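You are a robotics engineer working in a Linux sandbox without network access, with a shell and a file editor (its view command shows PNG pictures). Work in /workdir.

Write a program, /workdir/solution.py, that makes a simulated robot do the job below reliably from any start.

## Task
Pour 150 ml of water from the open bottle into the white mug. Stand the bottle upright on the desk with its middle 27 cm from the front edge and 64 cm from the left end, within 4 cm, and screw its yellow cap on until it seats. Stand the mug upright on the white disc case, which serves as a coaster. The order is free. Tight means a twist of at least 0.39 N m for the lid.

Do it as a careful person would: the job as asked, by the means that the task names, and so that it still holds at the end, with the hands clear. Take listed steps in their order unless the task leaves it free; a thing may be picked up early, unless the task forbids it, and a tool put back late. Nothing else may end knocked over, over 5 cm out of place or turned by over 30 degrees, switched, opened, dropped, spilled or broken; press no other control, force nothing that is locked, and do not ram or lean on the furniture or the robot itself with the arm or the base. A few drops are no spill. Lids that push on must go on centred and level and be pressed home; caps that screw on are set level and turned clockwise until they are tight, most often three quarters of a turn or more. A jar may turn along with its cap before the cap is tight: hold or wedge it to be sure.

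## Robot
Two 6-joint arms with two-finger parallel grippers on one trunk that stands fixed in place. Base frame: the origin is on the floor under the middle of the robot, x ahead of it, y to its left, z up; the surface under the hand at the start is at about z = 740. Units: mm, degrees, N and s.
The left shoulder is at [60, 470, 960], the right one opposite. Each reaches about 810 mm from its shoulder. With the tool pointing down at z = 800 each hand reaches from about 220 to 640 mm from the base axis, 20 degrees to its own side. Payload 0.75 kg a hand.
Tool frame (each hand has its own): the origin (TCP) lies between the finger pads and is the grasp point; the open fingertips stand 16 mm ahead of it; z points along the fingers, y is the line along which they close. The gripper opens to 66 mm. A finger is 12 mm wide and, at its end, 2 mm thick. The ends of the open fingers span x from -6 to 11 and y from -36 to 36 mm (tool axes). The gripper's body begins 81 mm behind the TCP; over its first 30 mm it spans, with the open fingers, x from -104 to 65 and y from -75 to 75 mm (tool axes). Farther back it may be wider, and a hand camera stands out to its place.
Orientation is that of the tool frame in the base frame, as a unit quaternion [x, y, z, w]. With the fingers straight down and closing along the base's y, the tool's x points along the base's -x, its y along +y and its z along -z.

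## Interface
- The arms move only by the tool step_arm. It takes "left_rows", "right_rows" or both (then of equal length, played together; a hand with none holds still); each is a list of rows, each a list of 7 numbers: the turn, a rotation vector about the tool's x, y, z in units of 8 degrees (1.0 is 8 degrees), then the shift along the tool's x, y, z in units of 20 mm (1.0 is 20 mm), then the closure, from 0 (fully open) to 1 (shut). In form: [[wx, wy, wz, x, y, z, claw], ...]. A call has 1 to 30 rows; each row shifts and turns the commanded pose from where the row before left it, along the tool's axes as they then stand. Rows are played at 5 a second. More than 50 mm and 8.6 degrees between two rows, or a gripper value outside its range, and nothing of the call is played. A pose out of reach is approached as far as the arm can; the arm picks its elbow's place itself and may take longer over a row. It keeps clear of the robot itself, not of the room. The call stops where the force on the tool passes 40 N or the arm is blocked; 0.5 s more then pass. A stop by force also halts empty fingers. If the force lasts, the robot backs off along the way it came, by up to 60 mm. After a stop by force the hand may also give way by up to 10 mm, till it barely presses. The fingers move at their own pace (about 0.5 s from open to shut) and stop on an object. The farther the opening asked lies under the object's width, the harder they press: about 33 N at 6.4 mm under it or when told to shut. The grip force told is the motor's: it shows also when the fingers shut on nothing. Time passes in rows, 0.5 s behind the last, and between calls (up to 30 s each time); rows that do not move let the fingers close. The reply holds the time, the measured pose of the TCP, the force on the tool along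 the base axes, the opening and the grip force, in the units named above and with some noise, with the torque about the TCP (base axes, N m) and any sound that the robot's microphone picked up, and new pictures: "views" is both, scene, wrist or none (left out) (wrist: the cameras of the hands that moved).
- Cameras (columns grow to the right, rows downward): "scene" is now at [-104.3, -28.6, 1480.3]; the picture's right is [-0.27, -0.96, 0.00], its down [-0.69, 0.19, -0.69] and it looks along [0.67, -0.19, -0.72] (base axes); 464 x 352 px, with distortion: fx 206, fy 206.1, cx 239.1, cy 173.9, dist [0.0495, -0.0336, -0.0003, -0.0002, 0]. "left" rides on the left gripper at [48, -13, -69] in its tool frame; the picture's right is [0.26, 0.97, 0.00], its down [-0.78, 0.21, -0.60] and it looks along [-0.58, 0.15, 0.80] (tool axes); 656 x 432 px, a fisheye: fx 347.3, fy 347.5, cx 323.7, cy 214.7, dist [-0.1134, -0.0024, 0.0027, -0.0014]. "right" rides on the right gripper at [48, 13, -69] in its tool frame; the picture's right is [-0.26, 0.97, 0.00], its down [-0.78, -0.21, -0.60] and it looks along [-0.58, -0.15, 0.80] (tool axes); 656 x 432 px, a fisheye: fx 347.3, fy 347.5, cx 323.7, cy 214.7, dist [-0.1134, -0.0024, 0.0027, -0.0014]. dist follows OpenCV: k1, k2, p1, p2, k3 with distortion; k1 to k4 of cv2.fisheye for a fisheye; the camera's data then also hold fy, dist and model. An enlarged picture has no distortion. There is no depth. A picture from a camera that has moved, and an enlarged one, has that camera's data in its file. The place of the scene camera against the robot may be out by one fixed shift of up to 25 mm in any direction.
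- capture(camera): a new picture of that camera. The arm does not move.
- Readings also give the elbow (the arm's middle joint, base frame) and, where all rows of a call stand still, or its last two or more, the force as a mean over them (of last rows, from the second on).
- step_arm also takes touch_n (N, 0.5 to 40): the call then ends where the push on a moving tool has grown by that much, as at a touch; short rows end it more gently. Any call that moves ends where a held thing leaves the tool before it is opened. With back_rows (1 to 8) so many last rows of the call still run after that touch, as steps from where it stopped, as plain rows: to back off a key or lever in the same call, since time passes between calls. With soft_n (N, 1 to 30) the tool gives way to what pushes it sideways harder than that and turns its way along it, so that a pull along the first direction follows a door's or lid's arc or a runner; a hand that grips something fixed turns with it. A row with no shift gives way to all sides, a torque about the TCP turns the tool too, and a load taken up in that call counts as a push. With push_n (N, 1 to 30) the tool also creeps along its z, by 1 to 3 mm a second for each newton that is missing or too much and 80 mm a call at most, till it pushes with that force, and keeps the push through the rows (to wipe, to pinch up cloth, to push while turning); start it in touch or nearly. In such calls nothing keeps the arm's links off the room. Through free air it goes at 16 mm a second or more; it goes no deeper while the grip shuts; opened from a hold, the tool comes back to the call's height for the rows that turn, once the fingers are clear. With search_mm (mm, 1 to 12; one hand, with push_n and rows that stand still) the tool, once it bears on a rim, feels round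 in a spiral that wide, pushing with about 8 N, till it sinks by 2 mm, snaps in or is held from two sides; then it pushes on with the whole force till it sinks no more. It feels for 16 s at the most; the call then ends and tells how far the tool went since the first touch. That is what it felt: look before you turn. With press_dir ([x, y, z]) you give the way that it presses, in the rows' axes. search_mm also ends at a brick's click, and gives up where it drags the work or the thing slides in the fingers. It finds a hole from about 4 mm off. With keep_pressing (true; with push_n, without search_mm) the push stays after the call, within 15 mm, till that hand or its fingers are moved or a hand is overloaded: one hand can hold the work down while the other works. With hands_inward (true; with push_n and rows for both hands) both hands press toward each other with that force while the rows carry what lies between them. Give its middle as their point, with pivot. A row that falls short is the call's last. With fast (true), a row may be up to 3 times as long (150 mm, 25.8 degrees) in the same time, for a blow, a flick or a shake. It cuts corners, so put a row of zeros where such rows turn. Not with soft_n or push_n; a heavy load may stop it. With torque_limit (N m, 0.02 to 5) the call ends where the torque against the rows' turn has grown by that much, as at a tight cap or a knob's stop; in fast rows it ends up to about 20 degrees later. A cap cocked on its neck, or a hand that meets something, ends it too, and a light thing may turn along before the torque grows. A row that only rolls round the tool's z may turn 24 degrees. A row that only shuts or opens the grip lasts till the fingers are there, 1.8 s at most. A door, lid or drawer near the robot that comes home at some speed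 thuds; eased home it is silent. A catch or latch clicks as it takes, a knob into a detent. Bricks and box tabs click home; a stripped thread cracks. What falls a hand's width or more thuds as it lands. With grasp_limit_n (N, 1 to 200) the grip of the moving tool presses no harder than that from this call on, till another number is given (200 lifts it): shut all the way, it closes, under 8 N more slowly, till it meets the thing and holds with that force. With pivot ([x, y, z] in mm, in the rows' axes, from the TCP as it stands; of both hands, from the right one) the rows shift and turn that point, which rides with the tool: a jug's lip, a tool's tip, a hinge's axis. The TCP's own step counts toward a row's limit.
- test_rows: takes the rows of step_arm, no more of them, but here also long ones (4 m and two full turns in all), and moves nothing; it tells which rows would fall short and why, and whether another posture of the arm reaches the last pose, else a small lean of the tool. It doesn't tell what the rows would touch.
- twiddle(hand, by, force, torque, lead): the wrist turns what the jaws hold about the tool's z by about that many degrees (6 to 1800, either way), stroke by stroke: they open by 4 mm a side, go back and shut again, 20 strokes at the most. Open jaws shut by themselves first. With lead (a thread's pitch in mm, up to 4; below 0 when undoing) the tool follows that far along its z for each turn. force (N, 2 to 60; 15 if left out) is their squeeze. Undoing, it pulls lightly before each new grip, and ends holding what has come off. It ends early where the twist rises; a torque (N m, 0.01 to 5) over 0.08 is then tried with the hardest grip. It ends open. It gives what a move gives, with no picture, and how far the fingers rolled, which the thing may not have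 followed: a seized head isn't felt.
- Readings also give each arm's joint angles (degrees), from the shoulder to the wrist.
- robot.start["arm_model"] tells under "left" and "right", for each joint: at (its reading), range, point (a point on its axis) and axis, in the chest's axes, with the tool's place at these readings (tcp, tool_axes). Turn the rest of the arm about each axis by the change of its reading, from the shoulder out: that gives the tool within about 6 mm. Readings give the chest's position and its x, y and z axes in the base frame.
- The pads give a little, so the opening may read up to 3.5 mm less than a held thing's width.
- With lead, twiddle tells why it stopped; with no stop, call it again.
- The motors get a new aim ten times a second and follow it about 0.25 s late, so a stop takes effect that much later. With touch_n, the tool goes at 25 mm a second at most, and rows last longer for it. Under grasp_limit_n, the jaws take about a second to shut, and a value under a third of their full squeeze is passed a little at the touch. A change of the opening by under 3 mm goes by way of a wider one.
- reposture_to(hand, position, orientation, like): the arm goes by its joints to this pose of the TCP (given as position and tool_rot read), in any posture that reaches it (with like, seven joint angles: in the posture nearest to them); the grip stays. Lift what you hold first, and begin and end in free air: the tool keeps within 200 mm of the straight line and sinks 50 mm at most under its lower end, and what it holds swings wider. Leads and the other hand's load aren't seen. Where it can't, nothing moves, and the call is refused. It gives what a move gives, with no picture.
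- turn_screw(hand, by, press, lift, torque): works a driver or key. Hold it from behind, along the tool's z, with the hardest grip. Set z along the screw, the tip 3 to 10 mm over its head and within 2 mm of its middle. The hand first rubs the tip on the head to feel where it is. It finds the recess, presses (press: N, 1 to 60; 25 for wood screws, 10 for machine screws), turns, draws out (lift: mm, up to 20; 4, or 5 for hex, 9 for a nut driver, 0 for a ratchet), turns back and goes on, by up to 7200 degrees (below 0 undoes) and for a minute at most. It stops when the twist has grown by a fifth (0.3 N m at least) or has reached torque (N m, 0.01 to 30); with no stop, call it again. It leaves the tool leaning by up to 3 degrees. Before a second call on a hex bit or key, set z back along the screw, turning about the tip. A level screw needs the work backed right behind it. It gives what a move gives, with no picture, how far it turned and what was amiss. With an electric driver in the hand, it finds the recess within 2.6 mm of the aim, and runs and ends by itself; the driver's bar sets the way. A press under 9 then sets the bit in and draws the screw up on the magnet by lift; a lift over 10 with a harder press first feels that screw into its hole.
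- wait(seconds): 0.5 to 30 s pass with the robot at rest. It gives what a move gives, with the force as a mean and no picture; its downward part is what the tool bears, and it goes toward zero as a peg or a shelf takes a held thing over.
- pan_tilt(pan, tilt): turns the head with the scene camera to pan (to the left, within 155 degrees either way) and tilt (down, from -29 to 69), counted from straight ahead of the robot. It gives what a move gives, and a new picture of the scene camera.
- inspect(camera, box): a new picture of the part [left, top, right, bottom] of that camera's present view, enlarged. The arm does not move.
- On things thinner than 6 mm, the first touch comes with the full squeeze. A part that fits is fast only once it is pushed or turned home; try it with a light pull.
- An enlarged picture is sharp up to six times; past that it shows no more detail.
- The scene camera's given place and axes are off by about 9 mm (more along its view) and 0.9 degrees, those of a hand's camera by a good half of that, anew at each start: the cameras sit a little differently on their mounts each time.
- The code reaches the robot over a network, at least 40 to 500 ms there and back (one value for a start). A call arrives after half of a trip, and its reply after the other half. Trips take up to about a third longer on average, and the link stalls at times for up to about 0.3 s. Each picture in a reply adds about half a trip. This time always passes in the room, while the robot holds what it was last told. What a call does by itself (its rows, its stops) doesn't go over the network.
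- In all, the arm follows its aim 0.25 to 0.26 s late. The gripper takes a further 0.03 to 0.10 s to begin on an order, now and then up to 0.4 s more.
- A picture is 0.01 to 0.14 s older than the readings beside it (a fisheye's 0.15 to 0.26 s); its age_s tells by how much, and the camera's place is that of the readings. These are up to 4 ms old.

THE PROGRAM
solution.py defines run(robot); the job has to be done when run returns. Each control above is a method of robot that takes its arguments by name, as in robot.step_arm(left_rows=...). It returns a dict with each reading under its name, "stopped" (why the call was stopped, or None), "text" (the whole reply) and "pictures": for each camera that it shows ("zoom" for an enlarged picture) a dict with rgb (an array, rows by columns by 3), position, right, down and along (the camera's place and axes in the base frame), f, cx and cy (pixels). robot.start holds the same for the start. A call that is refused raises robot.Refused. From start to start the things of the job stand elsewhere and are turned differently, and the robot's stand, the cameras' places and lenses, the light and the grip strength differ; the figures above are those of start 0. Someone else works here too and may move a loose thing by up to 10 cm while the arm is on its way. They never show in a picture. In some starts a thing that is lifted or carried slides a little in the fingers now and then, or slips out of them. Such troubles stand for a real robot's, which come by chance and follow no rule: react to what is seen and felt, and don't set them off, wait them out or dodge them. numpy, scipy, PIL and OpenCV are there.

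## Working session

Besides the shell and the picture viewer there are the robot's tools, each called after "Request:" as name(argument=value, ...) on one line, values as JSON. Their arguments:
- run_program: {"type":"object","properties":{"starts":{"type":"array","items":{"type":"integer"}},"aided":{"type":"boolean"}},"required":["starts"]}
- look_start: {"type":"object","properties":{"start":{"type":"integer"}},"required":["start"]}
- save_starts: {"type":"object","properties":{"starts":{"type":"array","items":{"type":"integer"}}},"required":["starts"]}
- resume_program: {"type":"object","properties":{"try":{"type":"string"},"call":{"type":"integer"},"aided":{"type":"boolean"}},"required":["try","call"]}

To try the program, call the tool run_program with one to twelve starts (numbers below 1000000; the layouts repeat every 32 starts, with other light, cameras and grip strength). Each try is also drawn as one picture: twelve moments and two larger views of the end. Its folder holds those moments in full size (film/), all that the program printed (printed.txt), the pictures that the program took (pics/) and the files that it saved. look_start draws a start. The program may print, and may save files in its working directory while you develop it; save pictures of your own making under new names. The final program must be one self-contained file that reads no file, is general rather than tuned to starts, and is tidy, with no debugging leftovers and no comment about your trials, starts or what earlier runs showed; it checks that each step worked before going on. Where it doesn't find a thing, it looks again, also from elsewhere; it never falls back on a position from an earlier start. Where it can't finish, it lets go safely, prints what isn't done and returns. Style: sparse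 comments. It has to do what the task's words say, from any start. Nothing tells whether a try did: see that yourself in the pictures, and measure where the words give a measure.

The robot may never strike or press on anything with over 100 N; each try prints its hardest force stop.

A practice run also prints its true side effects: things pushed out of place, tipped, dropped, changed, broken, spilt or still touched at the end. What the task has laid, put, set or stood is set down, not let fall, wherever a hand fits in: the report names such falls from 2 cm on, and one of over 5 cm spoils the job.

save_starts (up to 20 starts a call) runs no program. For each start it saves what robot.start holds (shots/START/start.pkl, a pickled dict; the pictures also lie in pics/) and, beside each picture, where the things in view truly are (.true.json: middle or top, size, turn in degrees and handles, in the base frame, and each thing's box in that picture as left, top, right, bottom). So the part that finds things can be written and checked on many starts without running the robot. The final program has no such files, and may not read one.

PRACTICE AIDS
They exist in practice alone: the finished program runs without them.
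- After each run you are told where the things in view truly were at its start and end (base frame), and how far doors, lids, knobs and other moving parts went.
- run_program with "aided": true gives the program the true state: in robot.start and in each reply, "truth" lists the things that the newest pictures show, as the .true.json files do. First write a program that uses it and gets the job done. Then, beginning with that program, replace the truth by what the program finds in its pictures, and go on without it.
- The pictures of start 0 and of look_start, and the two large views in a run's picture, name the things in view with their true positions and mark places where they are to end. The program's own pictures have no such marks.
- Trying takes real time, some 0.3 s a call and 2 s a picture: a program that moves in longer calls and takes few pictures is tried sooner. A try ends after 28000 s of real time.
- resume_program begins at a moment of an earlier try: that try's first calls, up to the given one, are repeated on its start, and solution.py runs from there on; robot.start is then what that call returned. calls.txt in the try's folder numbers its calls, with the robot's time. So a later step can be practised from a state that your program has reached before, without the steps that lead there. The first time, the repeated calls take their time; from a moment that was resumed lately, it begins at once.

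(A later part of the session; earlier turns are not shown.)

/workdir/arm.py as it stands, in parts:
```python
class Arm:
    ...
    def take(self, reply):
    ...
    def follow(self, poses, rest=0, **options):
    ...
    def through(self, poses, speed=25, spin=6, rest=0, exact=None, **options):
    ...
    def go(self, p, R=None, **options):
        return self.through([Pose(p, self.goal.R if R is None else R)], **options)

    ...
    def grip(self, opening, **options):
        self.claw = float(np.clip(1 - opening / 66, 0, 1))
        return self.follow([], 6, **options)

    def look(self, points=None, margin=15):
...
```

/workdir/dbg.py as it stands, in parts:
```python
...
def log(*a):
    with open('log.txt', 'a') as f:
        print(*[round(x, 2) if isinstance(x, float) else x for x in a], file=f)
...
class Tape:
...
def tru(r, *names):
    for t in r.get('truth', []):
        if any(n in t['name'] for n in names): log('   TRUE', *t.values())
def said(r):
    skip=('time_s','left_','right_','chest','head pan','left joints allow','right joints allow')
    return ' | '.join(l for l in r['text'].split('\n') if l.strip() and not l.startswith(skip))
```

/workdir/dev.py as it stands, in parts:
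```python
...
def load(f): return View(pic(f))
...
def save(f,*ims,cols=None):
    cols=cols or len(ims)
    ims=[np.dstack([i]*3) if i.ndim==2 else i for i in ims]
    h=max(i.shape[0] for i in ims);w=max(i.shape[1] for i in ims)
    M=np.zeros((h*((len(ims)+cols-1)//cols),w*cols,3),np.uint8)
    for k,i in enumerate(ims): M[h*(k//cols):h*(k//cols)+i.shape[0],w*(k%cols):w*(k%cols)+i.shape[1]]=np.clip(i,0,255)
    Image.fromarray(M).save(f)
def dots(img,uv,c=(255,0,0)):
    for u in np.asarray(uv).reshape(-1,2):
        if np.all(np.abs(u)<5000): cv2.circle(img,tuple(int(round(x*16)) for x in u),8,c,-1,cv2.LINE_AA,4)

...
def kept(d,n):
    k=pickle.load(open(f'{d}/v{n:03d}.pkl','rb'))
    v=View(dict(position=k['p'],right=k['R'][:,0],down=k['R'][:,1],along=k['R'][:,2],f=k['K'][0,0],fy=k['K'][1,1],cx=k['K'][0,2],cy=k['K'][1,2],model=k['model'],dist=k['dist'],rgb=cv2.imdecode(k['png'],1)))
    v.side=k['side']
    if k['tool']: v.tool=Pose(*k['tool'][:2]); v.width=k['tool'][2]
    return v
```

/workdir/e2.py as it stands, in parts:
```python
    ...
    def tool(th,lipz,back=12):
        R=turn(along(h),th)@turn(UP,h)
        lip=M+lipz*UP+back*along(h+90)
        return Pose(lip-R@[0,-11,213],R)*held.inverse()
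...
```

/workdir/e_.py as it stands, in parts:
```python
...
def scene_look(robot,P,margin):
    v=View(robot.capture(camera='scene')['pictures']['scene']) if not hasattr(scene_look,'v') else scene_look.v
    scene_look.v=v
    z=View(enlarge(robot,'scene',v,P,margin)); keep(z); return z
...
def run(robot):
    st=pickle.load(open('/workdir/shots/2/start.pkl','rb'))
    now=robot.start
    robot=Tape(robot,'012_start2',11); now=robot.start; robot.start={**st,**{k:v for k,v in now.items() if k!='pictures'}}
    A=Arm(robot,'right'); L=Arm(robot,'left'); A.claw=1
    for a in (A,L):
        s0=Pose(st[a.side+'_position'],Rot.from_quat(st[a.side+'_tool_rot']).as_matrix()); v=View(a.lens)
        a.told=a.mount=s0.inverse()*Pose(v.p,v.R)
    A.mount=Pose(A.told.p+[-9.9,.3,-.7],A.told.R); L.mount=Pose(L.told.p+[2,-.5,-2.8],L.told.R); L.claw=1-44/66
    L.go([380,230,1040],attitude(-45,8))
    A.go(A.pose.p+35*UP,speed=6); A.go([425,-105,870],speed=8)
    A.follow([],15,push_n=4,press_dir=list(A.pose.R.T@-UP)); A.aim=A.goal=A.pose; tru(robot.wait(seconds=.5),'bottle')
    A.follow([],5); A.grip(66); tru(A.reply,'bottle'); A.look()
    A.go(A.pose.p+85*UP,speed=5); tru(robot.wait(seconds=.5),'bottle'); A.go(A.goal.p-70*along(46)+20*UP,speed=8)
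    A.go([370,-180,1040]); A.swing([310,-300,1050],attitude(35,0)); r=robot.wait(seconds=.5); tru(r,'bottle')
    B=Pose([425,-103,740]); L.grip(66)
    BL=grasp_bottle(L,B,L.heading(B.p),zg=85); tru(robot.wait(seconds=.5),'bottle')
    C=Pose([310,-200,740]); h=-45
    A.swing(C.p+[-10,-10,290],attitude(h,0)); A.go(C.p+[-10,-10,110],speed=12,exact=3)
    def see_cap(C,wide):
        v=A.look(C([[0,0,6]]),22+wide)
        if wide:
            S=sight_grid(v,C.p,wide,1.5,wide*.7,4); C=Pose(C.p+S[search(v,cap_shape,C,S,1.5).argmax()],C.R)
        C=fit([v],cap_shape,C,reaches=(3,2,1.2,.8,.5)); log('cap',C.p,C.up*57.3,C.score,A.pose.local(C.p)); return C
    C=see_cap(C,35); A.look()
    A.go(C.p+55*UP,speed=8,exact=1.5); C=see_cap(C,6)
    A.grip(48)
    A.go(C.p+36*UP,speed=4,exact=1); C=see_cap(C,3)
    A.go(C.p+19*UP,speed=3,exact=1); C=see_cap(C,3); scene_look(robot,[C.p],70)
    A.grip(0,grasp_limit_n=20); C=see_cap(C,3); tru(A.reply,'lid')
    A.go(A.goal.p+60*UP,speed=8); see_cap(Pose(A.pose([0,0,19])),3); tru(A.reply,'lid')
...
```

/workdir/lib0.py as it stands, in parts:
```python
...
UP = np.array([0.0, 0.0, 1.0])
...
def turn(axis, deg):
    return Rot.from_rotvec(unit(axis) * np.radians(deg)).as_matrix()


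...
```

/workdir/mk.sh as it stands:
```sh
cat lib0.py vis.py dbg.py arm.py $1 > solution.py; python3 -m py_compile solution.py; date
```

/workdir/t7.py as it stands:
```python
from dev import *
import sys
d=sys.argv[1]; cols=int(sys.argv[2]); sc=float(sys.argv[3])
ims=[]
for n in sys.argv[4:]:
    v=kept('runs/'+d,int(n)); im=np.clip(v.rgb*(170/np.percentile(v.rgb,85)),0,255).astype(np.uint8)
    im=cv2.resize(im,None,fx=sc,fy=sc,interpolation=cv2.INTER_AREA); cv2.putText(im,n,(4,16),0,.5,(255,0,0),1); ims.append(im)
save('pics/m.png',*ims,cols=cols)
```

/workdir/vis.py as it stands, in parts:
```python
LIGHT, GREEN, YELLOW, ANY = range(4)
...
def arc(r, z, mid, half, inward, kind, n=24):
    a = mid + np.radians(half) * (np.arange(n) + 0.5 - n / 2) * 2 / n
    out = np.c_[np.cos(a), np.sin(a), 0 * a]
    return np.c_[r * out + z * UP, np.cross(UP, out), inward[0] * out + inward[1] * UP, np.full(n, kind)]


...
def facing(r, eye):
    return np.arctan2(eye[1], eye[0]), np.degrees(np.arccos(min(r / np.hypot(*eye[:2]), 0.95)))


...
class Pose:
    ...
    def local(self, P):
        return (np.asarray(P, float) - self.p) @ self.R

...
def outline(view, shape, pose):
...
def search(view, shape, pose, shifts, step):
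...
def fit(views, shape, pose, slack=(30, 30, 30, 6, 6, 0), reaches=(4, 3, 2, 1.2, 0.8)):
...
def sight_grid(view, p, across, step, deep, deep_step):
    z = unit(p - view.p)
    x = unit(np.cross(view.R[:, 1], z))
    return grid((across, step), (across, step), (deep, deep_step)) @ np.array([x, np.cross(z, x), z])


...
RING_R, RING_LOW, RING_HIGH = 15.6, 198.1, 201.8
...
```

```bash
cd /workdir && tail -n +11 runs/013_start2/log.txt | cut -c1-230 | sed 's/ q \[.*\] w/ w/'
```

```text
   TRUE water bottle [420.0, -98.0, 846.0] [64.0, 64.0, 213.0] 132.0 0 [740.0, 953.0]
right t 299.0 goal [ 376.5 -153.9  941.3] err [ -0.    0.8 -16.2] [-1.5  1.3  0. ] F [  7.5   7.1 -10.8] w 65.9 
right t 301.1 goal [ 370. -180. 1040.] err [ -2.7   0.9 -18.5] [-1.3  1.2 -0.4] F [  0.7   2.6 -12.3] w 65.7 
right swing t 304.6 goal [ 310. -300. 1050.] err [-0.3  0.  -9.4] [-1.   1.2  0. ] q [ 34. -10. 104.  -0.  87.  -1.] 
   TRUE water bottle [420.0, -98.0, 846.0] [64.0, 64.0, 213.0] 132.0 0 [740.0, 953.0]
left t 308.9 goal [ 380.  230. 1040.] err [ 0.9  1.9 -4.7] [ 0.2 -0.1  0.1] F [ 5.5 -4.4  5.3] w 66.3 
left swing t 312.1 goal [ 371.3  -18.7 1010. ] err [ 1.2  0.1 -2.9] [0.7 0.4 0.3] q [ 58.  17. 110.   1. -27.  -1.] 
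left t 315.6 goal [374.  -22.9 855. ] err [-2.8  4.9 -6.4] [1.3 0.5 0.4] F [-6.1  9.3  8.6] w 66.3 
  view 2 left
bottle [ 410.5 -100.1  729.9] [ 1.9 -2.2 57.2] 0.6 in tool [-14.3 -11.7  93.8] 113.81
left t 319.0 goal [382.2 -54.1 845.2] err [-1.1  4.3 -7.1] [0.7 0.3 0.3] F [-7.6 14.1  7.3] w 66.3 
left t 320.5 goal [382.2 -54.1 845.2] err [-1.2  1.5 -6.8] [ 0.9  0.5 -0.2] F [-7.   9.4  3.3] w 66.3 
left t 322.2 goal [382.2 -54.1 845.2] err [-0.8  0.5 -5.6] [ 0.8  0.4 -0.2] F [-5.5  9.9  2.2] w 66.3 
left t 323.7 goal [382.2 -54.1 845.2] err [ 0.5  0.9 -5.1] [0.6 0.6 0.4] F [-1.5  4.5 -2.8] w 66.3 
left t 325.3 goal [382.2 -54.1 845.2] err [-0.8 -0.6 -4.1] [ 0.4  0.4 -0.2] F [-1.3  1.7 -1.2] w 66.3 
left t 327.0 goal [382.2 -54.1 845.2] err [-0.8 -0.8 -3.7] [ 0.5  0.3 -0.3] F [ 0.5 -2.5 -6.2] w 66.3 
left t 328.6 goal [382.2 -54.1 845.2] err [ 1.1  0.1 -2.6] [0.3 0.  0.3] F [ 3.  -5.9 -7.9] w 66.3 
left t 330.2 goal [382.2 -54.1 845.2] err [ 0.3 -0.5 -1.2] [0.  0.1 0.1] F [  6.5  -8.3 -11.5] w 66.3 
  view 3 left
bottle [412.1 -99.3 731.1] [ 1.8 -2.2 57.2] 0.65 in tool [-10.1   0.8  57.2] 109.72
left t 333.3 goal [385.4 -55.6 901.3] err [-0.7 -4.2 -2.6] [-0.2  0.1 -0.1] F [  4.6  -9.1 -10.7] w 66.3 
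left t 336.9 goal [ 417.6 -106.2  898.3] err [-1.1 -2.  17.8] [-1.7 -0.7 -0.1] F [-9.8 17.3  4.8] w 66.3 
left t 338.6 goal [ 417.6 -106.2  898.3] err [ 0.1 -1.3  9.6] [-0.6 -0.5 -0.2] F [-9.7 14.4  3.9] w 66.3 
left t 340.2 goal [ 417.6 -106.2  898.3] err [ 0.8 -0.6  5.5] [-0.4 -0.4  0.2] F [-4.3  4.8  2.7] w 66.3 
left t 341.7 goal [ 417.6 -106.2  898.3] err [ 0.8 -0.   1.8] [-0.1 -0.2  0.2] F [-0.6  1.6  6.2] w 66.3 
left t 343.3 goal [ 417.6 -106.2  898.3] err [ 0.9 -0.   1.1] [-0.2 -0.2  0.1] F [-1.6  1.2  3.6] w 66.3 
left t 346.2 goal [ 416.6 -105.   868.4] err [ 0.4  0.8 -2.4] [0.3 0.3 0.2] F [-4.5  5.8  6.7] w 66.3 
left t 347.7 goal [ 416.6 -105.   868.4] err [-0.7 -0.3 -0.4] [-0.2 -0.1 -0.3] F [-3.6  4.5  6.6] w 66.3 
  view 4 left
bottle [414.9 -97.3 733.6] [ 1.4 -2.4 57.2] 0.64 in tool [ 0.3  2.6 -1.9] 134.24
left t 352.2 goal [ 417.3 -101.2  821. ] err [-2.4  0.1 -0.9] [ 0.   0.3 -0.5] F [-10.1  14.8   7.9] w 66.3 
left t 353.7 goal [ 417.3 -101.2  821. ] err [-0.7 -0.1 -1.2] [ 0.2 -0.  -0. ] F [-9.2 14.5  8.9] w 66.3 
left t 355.2 goal [ 417.3 -101.2  821. ] err [-0.3 -0.2 -1. ] [ 0.2 -0.  -0. ] F [-8.4 11.   5.7] w 66.3 
left t 356.8 goal [ 417.3 -101.2  821. ] err [ 0.2 -0.1 -0.9] [ 0.2 -0.  -0. ] F [-8.4 11.7  5.5] w 66.3 
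left t 359.4 goal [ 417.3 -101.2  821. ] err [ 1.   0.1 -0.6] [-0.3 -0.   0.3] F [-5.9  8.8  5.4] w 60.8 
left t 361.6 goal [ 417.3 -101.2  821. ] err [ 1.1  0.  -0.6] [-0.1 -0.1  0.3] F [-4.6  7.1  5.4] w 59.3 
  view 5 left
bottle [418.4 -99.4 733.7] [ 1.2 -2.  57.3] 0.38 in tool [-0.1  0.1  0.7] 86.28
   TRUE water bottle [422.0, -97.0, 847.0] [64.0, 64.0, 213.0] 133.0 0 [740.0, 953.0]
right swing t 366.2 goal [ 300. -210. 1030.] err [-1.4 -3.  -3.8] [-0.8  0.8 -0. ] q [47. -1. 97.  0. 84. 92.] 
right t 370.6 goal [ 300. -210.  850.] err [ 0.1 -0.2  0.9] [-0.1  0.  -0. ] F [0.9 1.9 6.6] w 65.7 
  view 6 right
cap [ 310.5 -203.2  728.8] [-1.7  2.  57.2] 0.46 [ -2.1  13.  121.9]
  view 7 right
right t 375.6 goal [ 310.5 -203.2  783.8] err [-4.2 -2.3 -2.7] [-0.5  0.5 -0.2] F [-6.1 -4.9  5.7] w 65.7 
right t 377.2 goal [ 310.5 -203.2  783.8] err [-0.8 -0.7 -1.3] [-0.3  0.4 -0.1] F [-6.6 -6.1  4.5] w 65.7 
right t 378.7 goal [ 310.5 -203.2  783.8] err [ 0.9  0.1 -1.2] [0.  0.  0.3] F [-2.6 -1.9  2.6] w 65.7 
right t 380.3 goal [ 310.5 -203.2  783.8] err [ 0.9  0.  -1.2] [ 0.  0. -0.] F [ 0.3 -0.2  0.9] w 65.7 
right t 381.9 goal [ 310.5 -203.2  783.8] err [ 0.8 -0.1 -1.3] [ 0.  0. -0.] F [ 0.  -0.2  0.2] w 65.7 
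right t 383.4 goal [ 310.5 -203.2  783.8] err [-0.2 -0.7 -1.3] [-0.2  0.2 -0. ] F [ 0.2 -0.6 -2. ] w 65.7 
right t 384.9 goal [ 310.5 -203.2  783.8] err [-0.7 -1.2 -1.3] [-0.3  0.4 -0. ] F [ 4.4  3.6 -1.1] w 65.7 
right t 386.6 goal [ 310.5 -203.2  783.8] err [-1.2 -1.1 -1.1] [-0.4  0.4  0.1] F [-2.7 -3.7 -4. ] w 65.7 
  view 8 right
cap [ 311.  -202.5  736.5] [-1.1  1.8 57.3] 0.78 [ 0.3  2.9 46. ]
right t 389.7 goal [ 310.5 -203.2  783.8] err [-0.   0.  -0.8] [-0.1  0.1  0.1] F [ 1.2  1.5 -3.7] w 48.1 
right t 391.6 goal [ 311.  -202.5  772.5] err [1.2 1.7 6.4] [ 0.4 -0.3  0.1] F [-1.8 -3.1  6.6] w 48.1 
right t 393.2 goal [ 311.  -202.5  772.5] err [1.5 2.1 2.8] [ 0.7 -0.5  0.1] F [2.  1.2 5.6] w 48.1 
right t 394.8 goal [ 311.  -202.5  772.5] err [1.3 0.6 0.7] [ 0.2 -0.4  0.1] F [-2.2 -4.5  3.6] w 48.1 
right t 396.3 goal [ 311.  -202.5  772.5] err [-0.4  0.1 -0.9] [0.  0.1 0.1] F [-3.5 -2.3  4.1] w 48.1 
  view 9 right
cap [ 311.1 -202.9  736.8] [-0.2  1.7 57.3] 0.73 [-0.6  0.3 34.9]
right t 399.7 goal [ 311.1 -202.9  755.8] err [-0.9 -0.   0.5] [-0.   0.3  0.2] F [ 0.3  1.5 11.3] w 48.0 
right t 401.3 goal [ 311.1 -202.9  755.8] err [-0.7 -0.   0.5] [-0.2  0.1 -0.2] F [-3.7 -3.5 13.6] w 48.4 
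  view 10 right
cap [ 312.  -202.8  736.9] [-0.2  0.3 57.3] 0.67 [-0.7  1.1 19.4]
  view 11 None
right t 406.7 goal [ 311.1 -202.9  755.8] err [-1.7 -1.   0.5] [-0.3  0.1 -0. ] F [-4.5 -3.3 16.9] w 30.8 
  view 12 right
cap [ 309.7 -204.9  736.9] [ 0.6  0.5 57.3] 0.58 [-0.5 -0.4 19.2]
   TRUE lid [308.0, -202.0, 747.0] [32.0, 32.0, 13.0] -91.0 0 [740.0, 753.0]
right t 410.1 goal [ 311.1 -202.9  815.8] err [ -5.9  -6.7 -16.2] [-1.7  1.3 -0.2] F [ -1.    0.2 -10.4] w 30.3 
  view 13 right
cap [ 305.4 -210.7  780.9] [ 0.5  0.2 57.3] 0.64 [-0.4 -0.2 19. ]
   TRUE lid [304.0, -208.0, 790.0] [32.0, 32.0, 13.0] -91.0 2 [783.0, 797.0]
right t 414.6 goal [ 311.1 -202.9 1015.8] err [ -0.6  -1.4 -16.3] [-1.7  1.7 -0.1] F [ 1.8  3.  -7.2] w 30.3 
right t 419.4 goal [ 425. -103. 1000.] err [-2.2 -0.1 -7.1] [-0.5  0.7 -0.2] F [-17.3 -16.9  -7.1] w 30.3 
right t 420.9 goal [ 425. -103. 1000.] err [ 0.6  0.6 -1.7] [-0.4  0.3  0.2] F [-18.1 -17.1  -8. ] w 30.3 
  view 14 right
   TRUE water bottle [423.0, -97.0, 847.0] [64.0, 64.0, 213.0] 133.0 0 [740.0, 953.0]
   TRUE lid [425.0, -103.0, 988.0] [32.0, 32.0, 13.0] -2.0 2 [981.0, 995.0]
  view 15 left
  view 16 None
  view 17 right
```

```bash
cd /workdir && python3 t7.py 013_start2 3 .7 8 10 12 13 14 15 16 17 11
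```

```text
(no output)
```

View /workdir/pics/m.png

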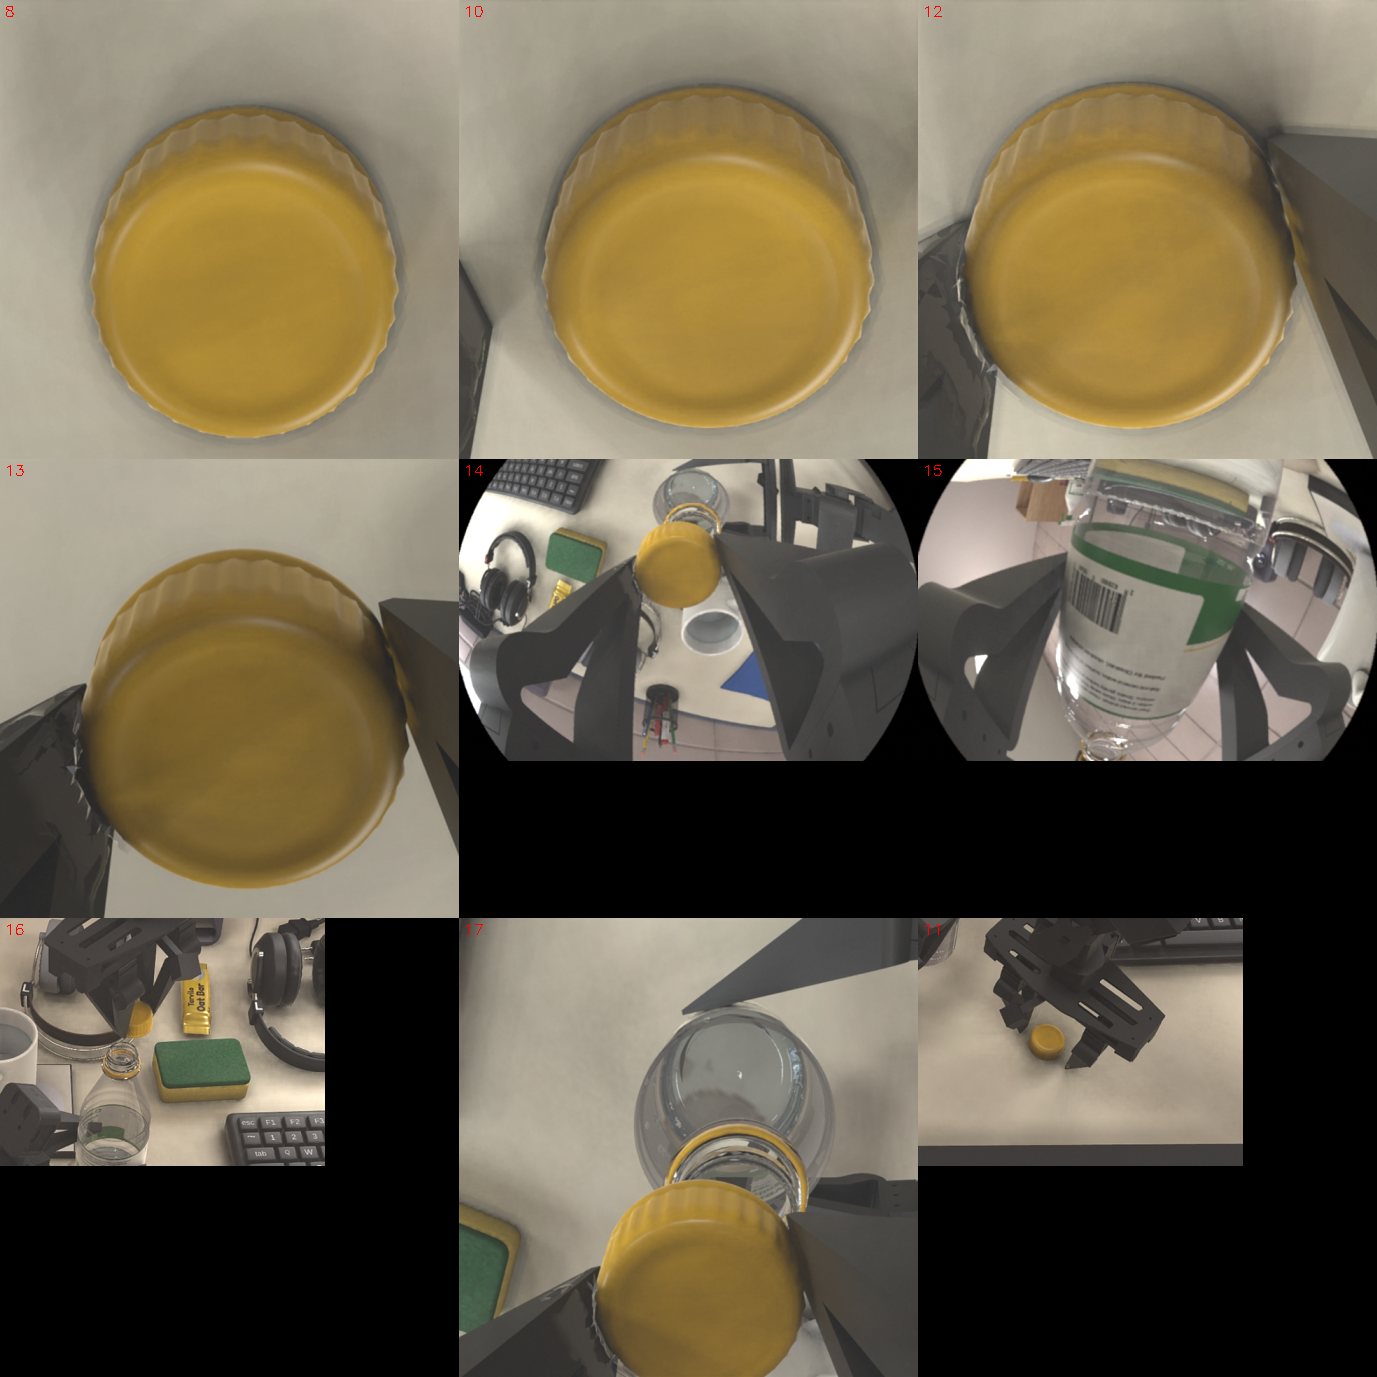

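```bash
cd /workdir && cat > t11.py <<'EOF'
from dev import *
d='runs/013_start2'
def ringtop(eye,ri=14.2):
    mid, half = facing(RING_R, eye)
    return np.vstack([arc(RING_R, RING_LOW, mid, 70, (-1, 0), YELLOW, 30),arc(ri, RING_HIGH, mid, 70, (1, 0), YELLOW, 30)])
ims=[]
def crop(v,shapes,m=15,size=680):
    im=np.clip(v.rgb*(170/np.percentile(v.rgb,80)),0,255).astype(np.uint8)
    uv=np.vstack([outline(v,s,p)[1] for s,p in shapes]); lo=np.maximum(uv.min(0)-m,0).astype(int); hi=(uv.max(0)+m).astype(int)
    k=size/max(hi-lo)
    im=cv2.resize(im[lo[1]:hi[1],lo[0]:hi[0]],None,fx=k,fy=k,interpolation=cv2.INTER_CUBIC)
    dots(im,(uv-lo+.5)*k-.5); return im
v=kept(d,17); p=Pose([423,-99,740]); S=sight_grid(v,p([0,0,200]),15,1,20,2); sc=search(v,ringtop,p,S,1); p=Pose(p.p+S[sc.argmax()])
p=fit([v],ringtop,p,(10,10,10,1,1,0),(1.5,1,.7,.5)); print(p.p,p.score,sc.max(),v.tool.p)
ims.append(crop(v,[(ringtop,p)],50))
v=kept(d,10); p=fit([v],cap_shape,Pose([312,-202.8,736.9]),reaches=(3,2,1.2,.8,.5)); ims.append(crop(v,[(cap_shape,p)]))
save('pics/m.png',*ims)
EOF
python3 t11.py
```

```text
[421.43 -97.63 744.61] 0.560684589544932 0.9863424211740494 [ 425.72 -102.11  998.36]
```

View /workdir/pics/m.png

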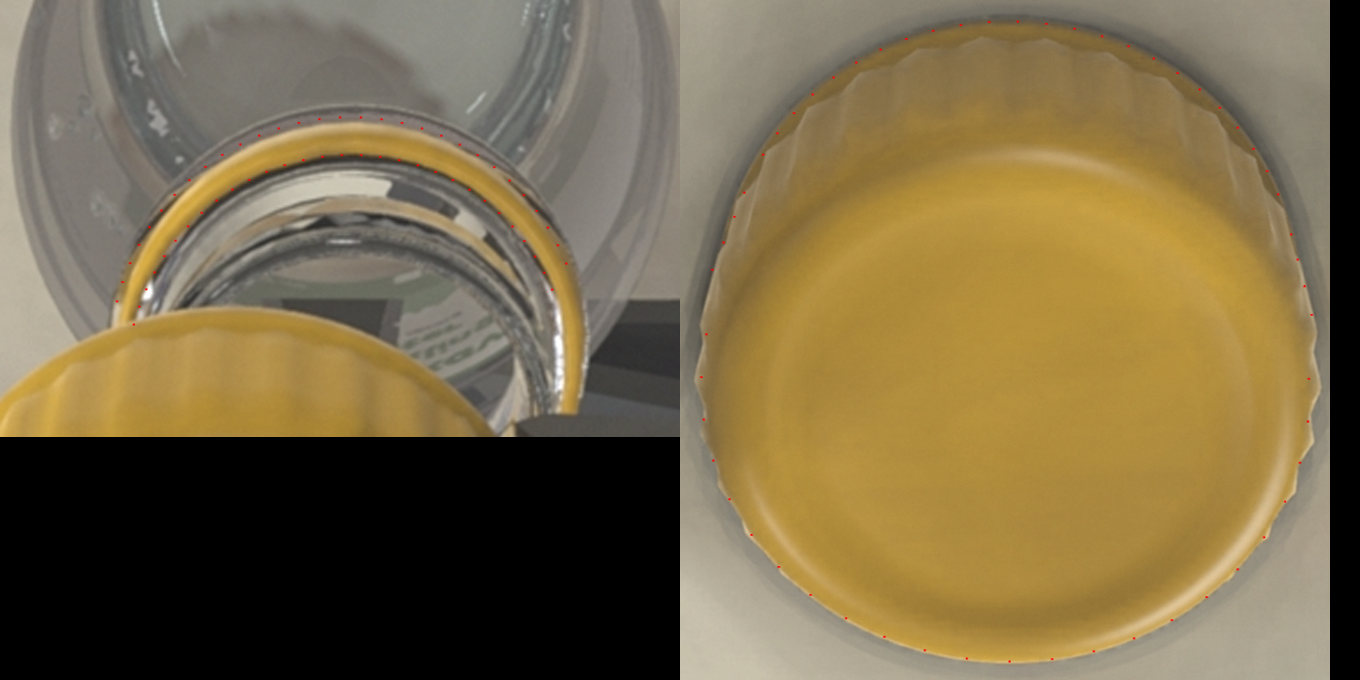

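```bash
cd /workdir && cat >> vis.py <<'EOF'


def collar_shape(eye):
    mid = np.arctan2(eye[1], eye[0])
    return np.vstack([arc(RING_R - 0.2, RING_LOW + 0.5, mid, 85, (-1, 0), YELLOW, 36),
                      arc(RING_R - 1.1, RING_HIGH, mid, 85, (1, 0), YELLOW, 36)])
EOF
sed -i "s/Tape(robot,'012_start2',11)/Tape(robot,'013_start2',79)/" e3.py; tail -1 runs/013_start2/calls.txt; ls runs/013_start2/tape | tail -1
cat >> e3.py <<'EOF'
    N=Pose([423,-99,740])
    def see_neck(N,wide):
        v=A.look(N([[0,0,200]]),22+wide)
        S=sight_grid(v,N([0,0,200]),wide,.8,wide,2); N=Pose(N.p+S[search(v,collar_shape,N,S,.8).argmax()])
        N=fit([v],collar_shape,N,(10,10,10,1,1,0),(1.5,1,.7,.5)); log('neck',N([0,0,200]),N.score,A.pose.local(N([0,0,213]))); return N
    cap=see_cap(Pose(A.pose([0,0,19])),3); inhand=A.pose.local(cap.p)
    N=see_neck(N,15)
    for gap in (20,8):
        A.go(N([0,0,213+gap])-A.goal.R@inhand,speed=4,exact=1); N=see_neck(N,4); tru(A.reply,'lid','bottle')
    A.go(N([0,0,213+3])-A.goal.R@inhand,speed=2,exact=1); tru(robot.wait(seconds=.5),'lid','bottle')
    A.follow([],5,push_n=3); scene_look(robot,[[425,-103,950]],40); tru(A.reply,'lid','bottle'); A.look(N([[0,0,205]]),25)
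    A.follow([],5,push_n=8,search_mm=4); scene_look(robot,[[425,-103,950]],40); tru(robot.wait(seconds=.5),'lid','bottle'); A.look(N([[0,0,205]]),25)
    for k in range(3):
        r=A.take(robot.twiddle(hand='right',by=720,force=25,torque=.5,lead=3)); log('twiddle',r['time_s'],A.pose.p,A.width,said(r))
        scene_look(robot,[[425,-103,950]],40); tru(robot.wait(seconds=.5),'lid','bottle'); A.look(N([[0,0,205]]),25)
        if 'no stop' not in r['text']: break
EOF
cat e_common.py e3.py > e_.py; sh mk.sh e_.py
```

```text
221 423.4 s inspect
079.pkl
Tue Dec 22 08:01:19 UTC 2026
```

Request:
resume_program(try="013_start2", call=221, aided=true)

```text
start 2: the program ran to its end; ended at 524 s after 39 calls; force stops 0; side effects: water bottle is still touched; water bottle/cap is still touched; picture: runs/014_start2/film.png
truly, at the start (base frame, mm): water bottle middle [468.0, -143.0, 846.0], turned 125.0 degrees; mug middle [366.0, 63.0, 787.0], turned 162.0 degrees; left desk end top [465.0, -105.0, 740.0], turned -90.0 degrees; sealed white disc case middle [540.0, 0.0, 745.0], turned -90.0 degrees; lid middle [310.0, -200.0, 746.0], turned -90.0 degrees
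truly, at the end (base frame, mm): water bottle middle [426.0, -95.0, 847.0], turned 133.0 degrees; mug middle [536.0, 11.0, 798.0], turned 171.0 degrees; left desk end top [465.0, -105.0, 740.0], turned -90.0 degrees; sealed white disc case middle [542.0, 1.0, 745.0], turned -90.0 degrees; lid middle [428.0, -95.0, 951.0], turned 170.0 degrees; sponge middle [588.0, -210.0, 756.0]; grey headphones middle [699.0, -91.0, 783.0], turned -102.0 degrees; snack bar middle [715.0, -222.0, 750.0], turned -6.0 degrees; keyboard middle [465.0, -450.0, 753.0], turned -88.0 degrees; black headphones middle [684.0, -350.0, 783.0], turned -90.0 degrees; pen middle [836.0, 55.0, 815.0], turned 29.0 degrees; pencil middle [833.0, 86.0, 829.0], turned -29.0 degrees
```

```bash
cd /workdir && sed -n '/view 17/,$p' runs/014_start2/log.txt | cut -c1-420 | sed 's/ q \[.*\] w/ w/'
```

```text
  view 17 right
  view 18 right
cap [ 426.3 -102.5  979.3] [ 1.2 -0.3 57.3] 0.66 [-0.3 -0.3 19.1]
  view 19 right
neck [421.9 -97.7 943.7] 0.66 [-0.7  6.3 41.7]
right t 428.9 goal [421.4 -97.8 995.8] err [ 2.5 -1.   1.4] [-0.4  0.2  0.3] F [2.5 3.  5.5] w 30.5 
right t 430.7 goal [421.4 -97.8 995.8] err [ 0.7  0.4 -6. ] [-0.3  0.5 -0.1] F [8.5 7.8 5.2] w 30.5 
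right t 432.2 goal [421.4 -97.8 995.8] err [-0.8 -0.3 -7.2] [-0.6  0.8 -0.1] F [7.7 6.6 2. ] w 30.5 
right t 433.8 goal [421.4 -97.8 995.8] err [ 0.8  0.6 -1.6] [-0.4  0.2 -0.1] F [-8.  -9.1 -6.4] w 30.5 
right t 435.4 goal [421.4 -97.8 995.8] err [ 0.6  1.5 -2.2] [-0.2  0.2  0. ] F [14.3 15.4  5.6] w 30.5 
right t 436.9 goal [421.4 -97.8 995.8] err [ 0.   0.9 -3.6] [-0.4  0.3  0. ] F [15.5 16.1  4.3] w 30.5 
right t 438.5 goal [421.4 -97.8 995.8] err [-0.1  0.7 -3.4] [-0.4  0.3  0. ] F [19.4 20.1  5.4] w 30.5 
right t 440.1 goal [421.4 -97.8 995.8] err [-0.7  0.1 -2.7] [-0.4  0.3 -0.1] F [ 5.3  5.6 -4.1] w 30.5 
  view 20 right
neck [421.8 -97.  943.2] 0.69 [-1.4 -0.7 36.9]
   TRUE water bottle [423.0, -97.0, 847.0] [64.0, 64.0, 213.0] 133.0 0 [740.0, 953.0]
   TRUE lid [420.0, -98.0, 983.0] [32.0, 32.0, 13.0] -2.0 2 [976.0, 990.0]
right t 443.0 goal [421.3 -97.  983.3] err [-0.6 -1.1 -1.8] [-0.   0.1 -0.1] F [19.4 20.9  5.2] w 30.5 
right t 444.5 goal [421.3 -97.  983.3] err [-0.6 -1.3 -1.3] [-0.   0.1 -0.1] F [ 0.  -0.4 -7.4] w 30.5 
right t 446.1 goal [421.3 -97.  983.3] err [ 0.4 -0.4  4.3] [ 0.2 -0.2 -0.1] F [-4.5 -5.1 -8.1] w 30.5 
right t 447.6 goal [421.3 -97.  983.3] err [ 0.4 -0.4  4.7] [ 0.2 -0.3  0. ] F [ 1.7  0.3 -2.4] w 30.5 
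right t 449.2 goal [421.3 -97.  983.3] err [ 0.7 -0.2  2.7] [ 0.4 -0.3  0. ] F [11.7 12.2  3.8] w 30.5 
right t 450.7 goal [421.3 -97.  983.3] err [-0.  -0.4  2.3] [ 0.2 -0.2  0.1] F [-4.5 -6.  -4.6] w 30.5 
right t 452.3 goal [421.3 -97.  983.3] err [-0.2 -0.2  2.6] [ 0.2 -0.2  0.1] F [-5.5 -7.1 -4. ] w 30.5 
right t 453.8 goal [421.3 -97.  983.3] err [-0.4  0.2  2.4] [ 0.2 -0.3  0. ] F [3.7 3.4 2.8] w 30.5 
  view 21 right
neck [422.2 -97.1 942.7] 0.63 [-0.1 -1.3 29.7]
   TRUE water bottle [423.0, -97.0, 847.0] [64.0, 64.0, 213.0] 133.0 0 [740.0, 953.0]
   TRUE lid [421.0, -97.0, 976.0] [32.0, 32.0, 13.0] -2.0 1 [969.0, 983.0]
right t 456.5 goal [421.7 -97.1 977.8] err [-0.5  0.7  1.4] [ 0.2 -0.3  0.2] F [8.7 8.2 5.9] w 30.5 
right t 458.1 goal [421.7 -97.1 977.8] err [-0.5  0.7  1.2] [ 0.2 -0.3  0.2] F [1.6 1.7 1.8] w 30.5 
right t 459.6 goal [421.7 -97.1 977.8] err [-0.9  0.2  2.1] [ 0.2 -0.2 -0.1] F [6.1 5.2 4.7] w 30.5 
right t 461.2 goal [421.7 -97.1 977.8] err [-1.2 -0.3  1.8] [ 0.  -0.1 -0.1] F [-14.9 -13.7  -5.9] w 30.5 
right t 462.9 goal [421.7 -97.1 977.8] err [-0.3 -0.3  2. ] [ 0.  -0.1 -0.2] F [-16.3 -16.5  -5.5] w 30.5 
right t 464.5 goal [421.7 -97.1 977.8] err [-0.1 -0.3  1.9] [ 0.  -0.1 -0.2] F [-4.8 -4.8  0.8] w 30.5 
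right t 466.1 goal [421.7 -97.1 977.8] err [0.5 0.2 0.3] [ 0.2 -0.2  0.2] F [-6.8 -7.2  0.9] w 30.5 
   TRUE water bottle [423.0, -97.0, 847.0] [64.0, 64.0, 213.0] 133.0 0 [740.0, 953.0]
   TRUE lid [422.0, -97.0, 968.0] [32.0, 32.0, 13.0] -2.0 1 [961.0, 975.0]
right t 469.5 goal [421.7 -97.1 977.8] err [ 1.1  1.  -8.8] [ 0.4 -0.3  0.2] F [3.3 3.9 9.4] w 30.5 
  view 22 None
   TRUE water bottle [423.0, -97.0, 846.0] [64.0, 64.0, 213.0] 133.0 0 [740.0, 953.0]
   TRUE lid [422.0, -96.0, 959.0] [32.0, 32.0, 13.0] -2.0 1 [952.0, 966.0]
  view 23 right
right t 488.5 goal [421.7 -97.1 977.8] err [  0.2  -0.1 -16.4] [ 1.4 -1.5  0.2] F [-2.8 -6.2  7.3] w 30.4 the right tool went since the first touch: [-1.4, -1.5, -1.4]
  view 24 None
   TRUE water bottle [422.0, -97.0, 847.0] [64.0, 64.0, 213.0] 133.0 0 [740.0, 953.0]
   TRUE lid [421.0, -97.0, 953.0] [32.0, 32.0, 13.0] -5.0 0 [946.0, 960.0]
  view 25 right
twiddle 521.5 [427.9 -95.3 958.1] 30.5 fingers rolled: 184.0 | strokes: 5 | stopped: the arm has no room for the strokes
  view 26 None
   TRUE water bottle [426.0, -95.0, 847.0] [64.0, 64.0, 213.0] 133.0 1 [740.0, 954.0]
   TRUE lid [428.0, -95.0, 951.0] [32.0, 32.0, 13.0] 170.0 1 [944.0, 958.0]
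  view 27 right
```

```bash
cd /workdir && python3 - <<'EOF'
import pickle,glob
for f in sorted(glob.glob('runs/014_start2/tape/*.pkl'))[-9:]:
    n,r=pickle.load(open(f,'rb'))
    if n in('twiddle','step_arm'): print(f[-7:],n,r['text'].replace('\n',' ; '))
EOF
python3 t7.py 014_start2 3 .7 23 25 27 22 24 26
```

```text
111.pkl step_arm time_s: 488.5 ; left_position: [418.9, -102.1, 820.2] ; left_tool_rot: [0.376, 0.682, -0.301, 0.55] ; left_ft_force: [-0.8, 0.2, 2.1] ; left_mean force: [0.02, -0.19, 1.93] ; left_ft_torque: [0.05, 0.01, -0.05] ; left_width: 58.9 ; left_finger_force: 23.6 ; left_joint angles: [58.1, 54.6, 0.0, 83.3, 0.9, -35.5, -0.8] ; left_elbow: [209.0, 231.6, 1085.1] ; right_position: [421.9, -97.2, 961.4] ; right_tool_rot: [-0.384, 0.923, 0.006, 0.017] ; right_ft_force: [-2.8, -6.2, 7.3] ; right_mean force: [2.36, 0.44, 13.48] ; right_ft_torque: [0.37, -0.2, 0.09] ; right_width: 30.4 ; right_finger_force: 15.6 ; right_joint angles: [45.9, 32.9, 0.0, 60.6, -0.1, 84.4, 0.7] ; right_elbow: [207.1, -318.9, 1179.0] ; right joints allow a turn about the tool's z of: [170.0, -170.0] ; the right tool went since the first touch: [-1.4, -1.5, -1.4] ; chest position: [-0.2, 0.1, 960.0] ; chest axes: [[1.0, 0.0, 0.0002], [0.0, 1.0, -0.0001], [-0.0002, 0.0001, 1.0]] ; head pan, tilt: [-0.1, 48.0]
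115.pkl twiddle time_s: 521.5 ; left_position: [422.1, -99.9, 820.1] ; left_tool_rot: [0.37, 0.686, -0.301, 0.549] ; left_ft_force: [0.3, -0.1, 0.7] ; left_ft_torque: [-0.35, -0.13, -0.02] ; left_width: 58.9 ; left_finger_force: 24.0 ; left_joint angles: [57.8, 54.6, 0.0, 83.3, 1.1, -35.5, -0.4] ; left_elbow: [209.9, 236.8, 1084.7] ; right_position: [427.9, -95.3, 958.1] ; right_tool_rot: [0.79, 0.613, -0.007, -0.003] ; right_ft_force: [6.3, 6.4, 3.3] ; right_ft_torque: [-0.35, 0.46, 0.09] ; right_width: 30.5 ; right_finger_force: 27.0 ; right_joint angles: [45.3, 36.9, 0.0, 54.4, 0.6, 89.5, 149.7] ; right_elbow: [217.4, -308.1, 1163.9] ; chest position: [0.0, 0.0, 960.0] ; chest axes: [[1.0, 0.0, 0.0], [0.0, 1.0, 0.0], [0.0, 0.0, 1.0]] ; head pan, tilt: [-0.1, 48.0] ; fingers rolled: 184.0 ; strokes: 5 ; stopped: the arm has no room for the strokes
```

View /workdir/pics/m.png

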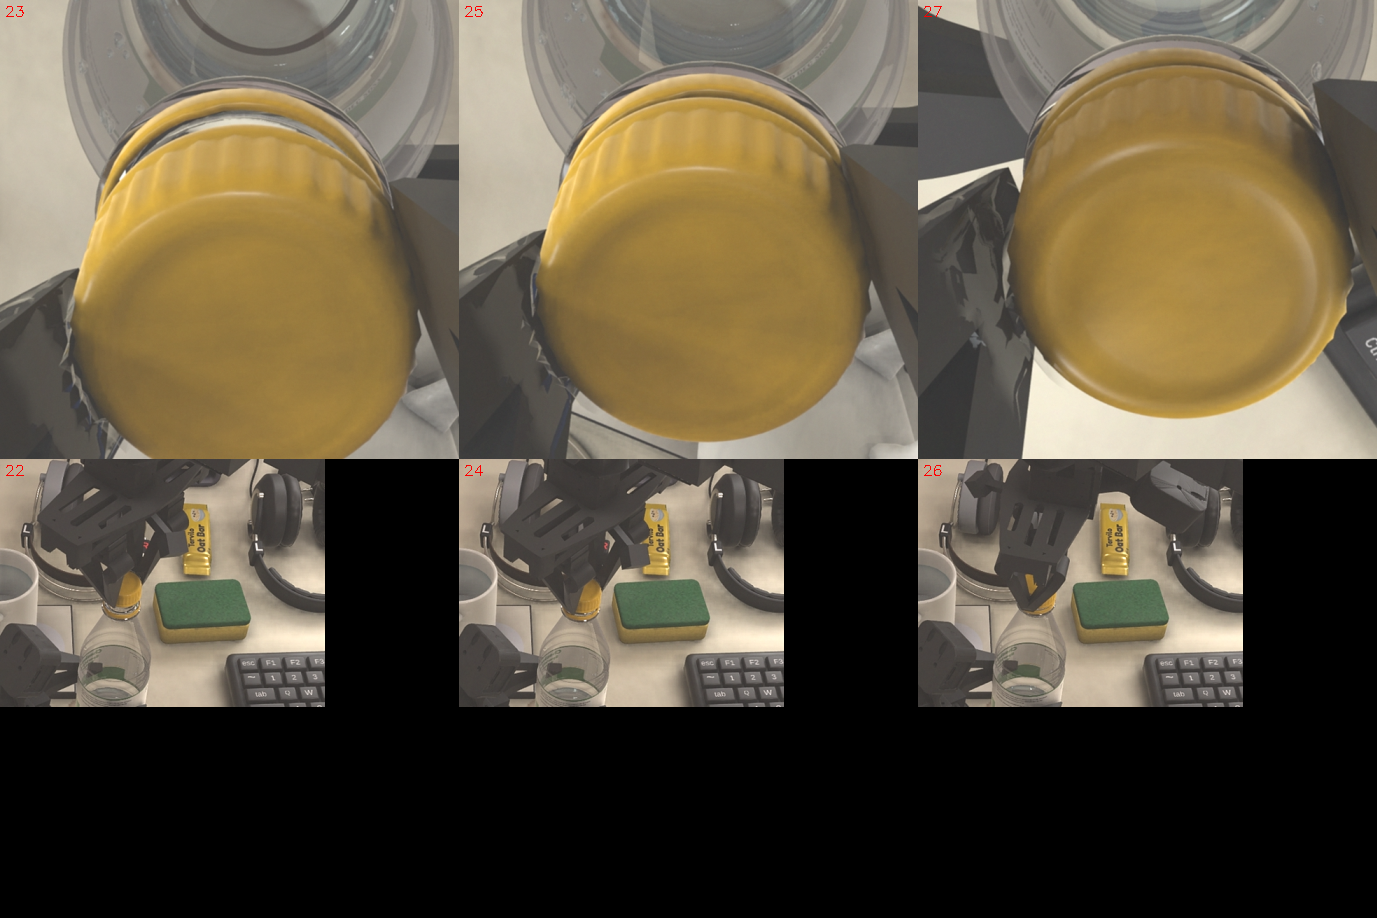

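```bash
cd /workdir && python3 - <<'EOF'
s=open('e3.py').read()
s=s.replace("Tape(robot,'013_start2',79)","Tape(robot,'014_start2',114)")
a=s.index("    for k in range(3):")
s=s[:a]+'''    A.aim=A.goal=A.pose
    def roll(deg,rate,**o):
        n=int(np.ceil(abs(deg)/rate)); st=A.through([Pose(A.goal.p,A.goal.R@turn(UP,deg*(i+1)/n)) for i in range(n)],spin=24,**o)
        log('   torque',*A.reply['right_ft_torque'],'|',*A.reply['left_ft_torque'],A.reply['right_finger_force']); tru(A.reply,'lid','bottle'); return st
    for k in range(3):
        A.grip(42); roll(-150-A.q[6],20); A.grip(0,grasp_limit_n=200)
        for i in range(6):
            st=roll(50,5,torque_limit=.6); A.look(N([[0,0,205]]),25); tru(A.reply,'lid'); tru(robot.wait(seconds=.5),'lid','bottle')
            if st: break
        if st: break
    scene_look(robot,[[425,-103,950]],40)
'''
open('e3.py','w').write(s)
EOF
cat e_common.py e3.py > e_.py; sh mk.sh e_.py
```

```text
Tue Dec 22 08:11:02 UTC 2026
```

Request:
resume_program(try="014_start2", call=256, aided=true)

```text
start 2: the program ran to its end; ended at 589 s after 49 calls; force stops 0; side effects: water bottle is still touched; water bottle/cap is still touched; picture: runs/015_start2/film.png
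truly, at the start (base frame, mm): water bottle middle [468.0, -143.0, 846.0], turned 125.0 degrees; mug middle [366.0, 63.0, 787.0], turned 162.0 degrees; left desk end top [465.0, -105.0, 740.0], turned -90.0 degrees; sealed white disc case middle [540.0, 0.0, 745.0], turned -90.0 degrees; lid middle [310.0, -200.0, 746.0], turned -90.0 degrees
truly, at the end (base frame, mm): water bottle middle [419.0, -93.0, 847.0], turned 121.0 degrees; mug middle [536.0, 11.0, 798.0], turned 171.0 degrees; left desk end top [465.0, -105.0, 740.0], turned -90.0 degrees; sealed white disc case middle [542.0, 1.0, 745.0], turned -90.0 degrees; lid middle [419.0, -93.0, 950.0], turned 82.0 degrees; sponge middle [588.0, -210.0, 756.0]; grey headphones middle [699.0, -91.0, 783.0], turned -102.0 degrees; snack bar middle [715.0, -222.0, 750.0], turned -6.0 degrees; keyboard middle [465.0, -450.0, 753.0], turned -88.0 degrees; black headphones middle [684.0, -350.0, 783.0], turned -90.0 degrees; pen middle [836.0, 55.0, 815.0], turned 29.0 degrees; pencil middle [833.0, 86.0, 829.0], turned -29.0 degrees
```

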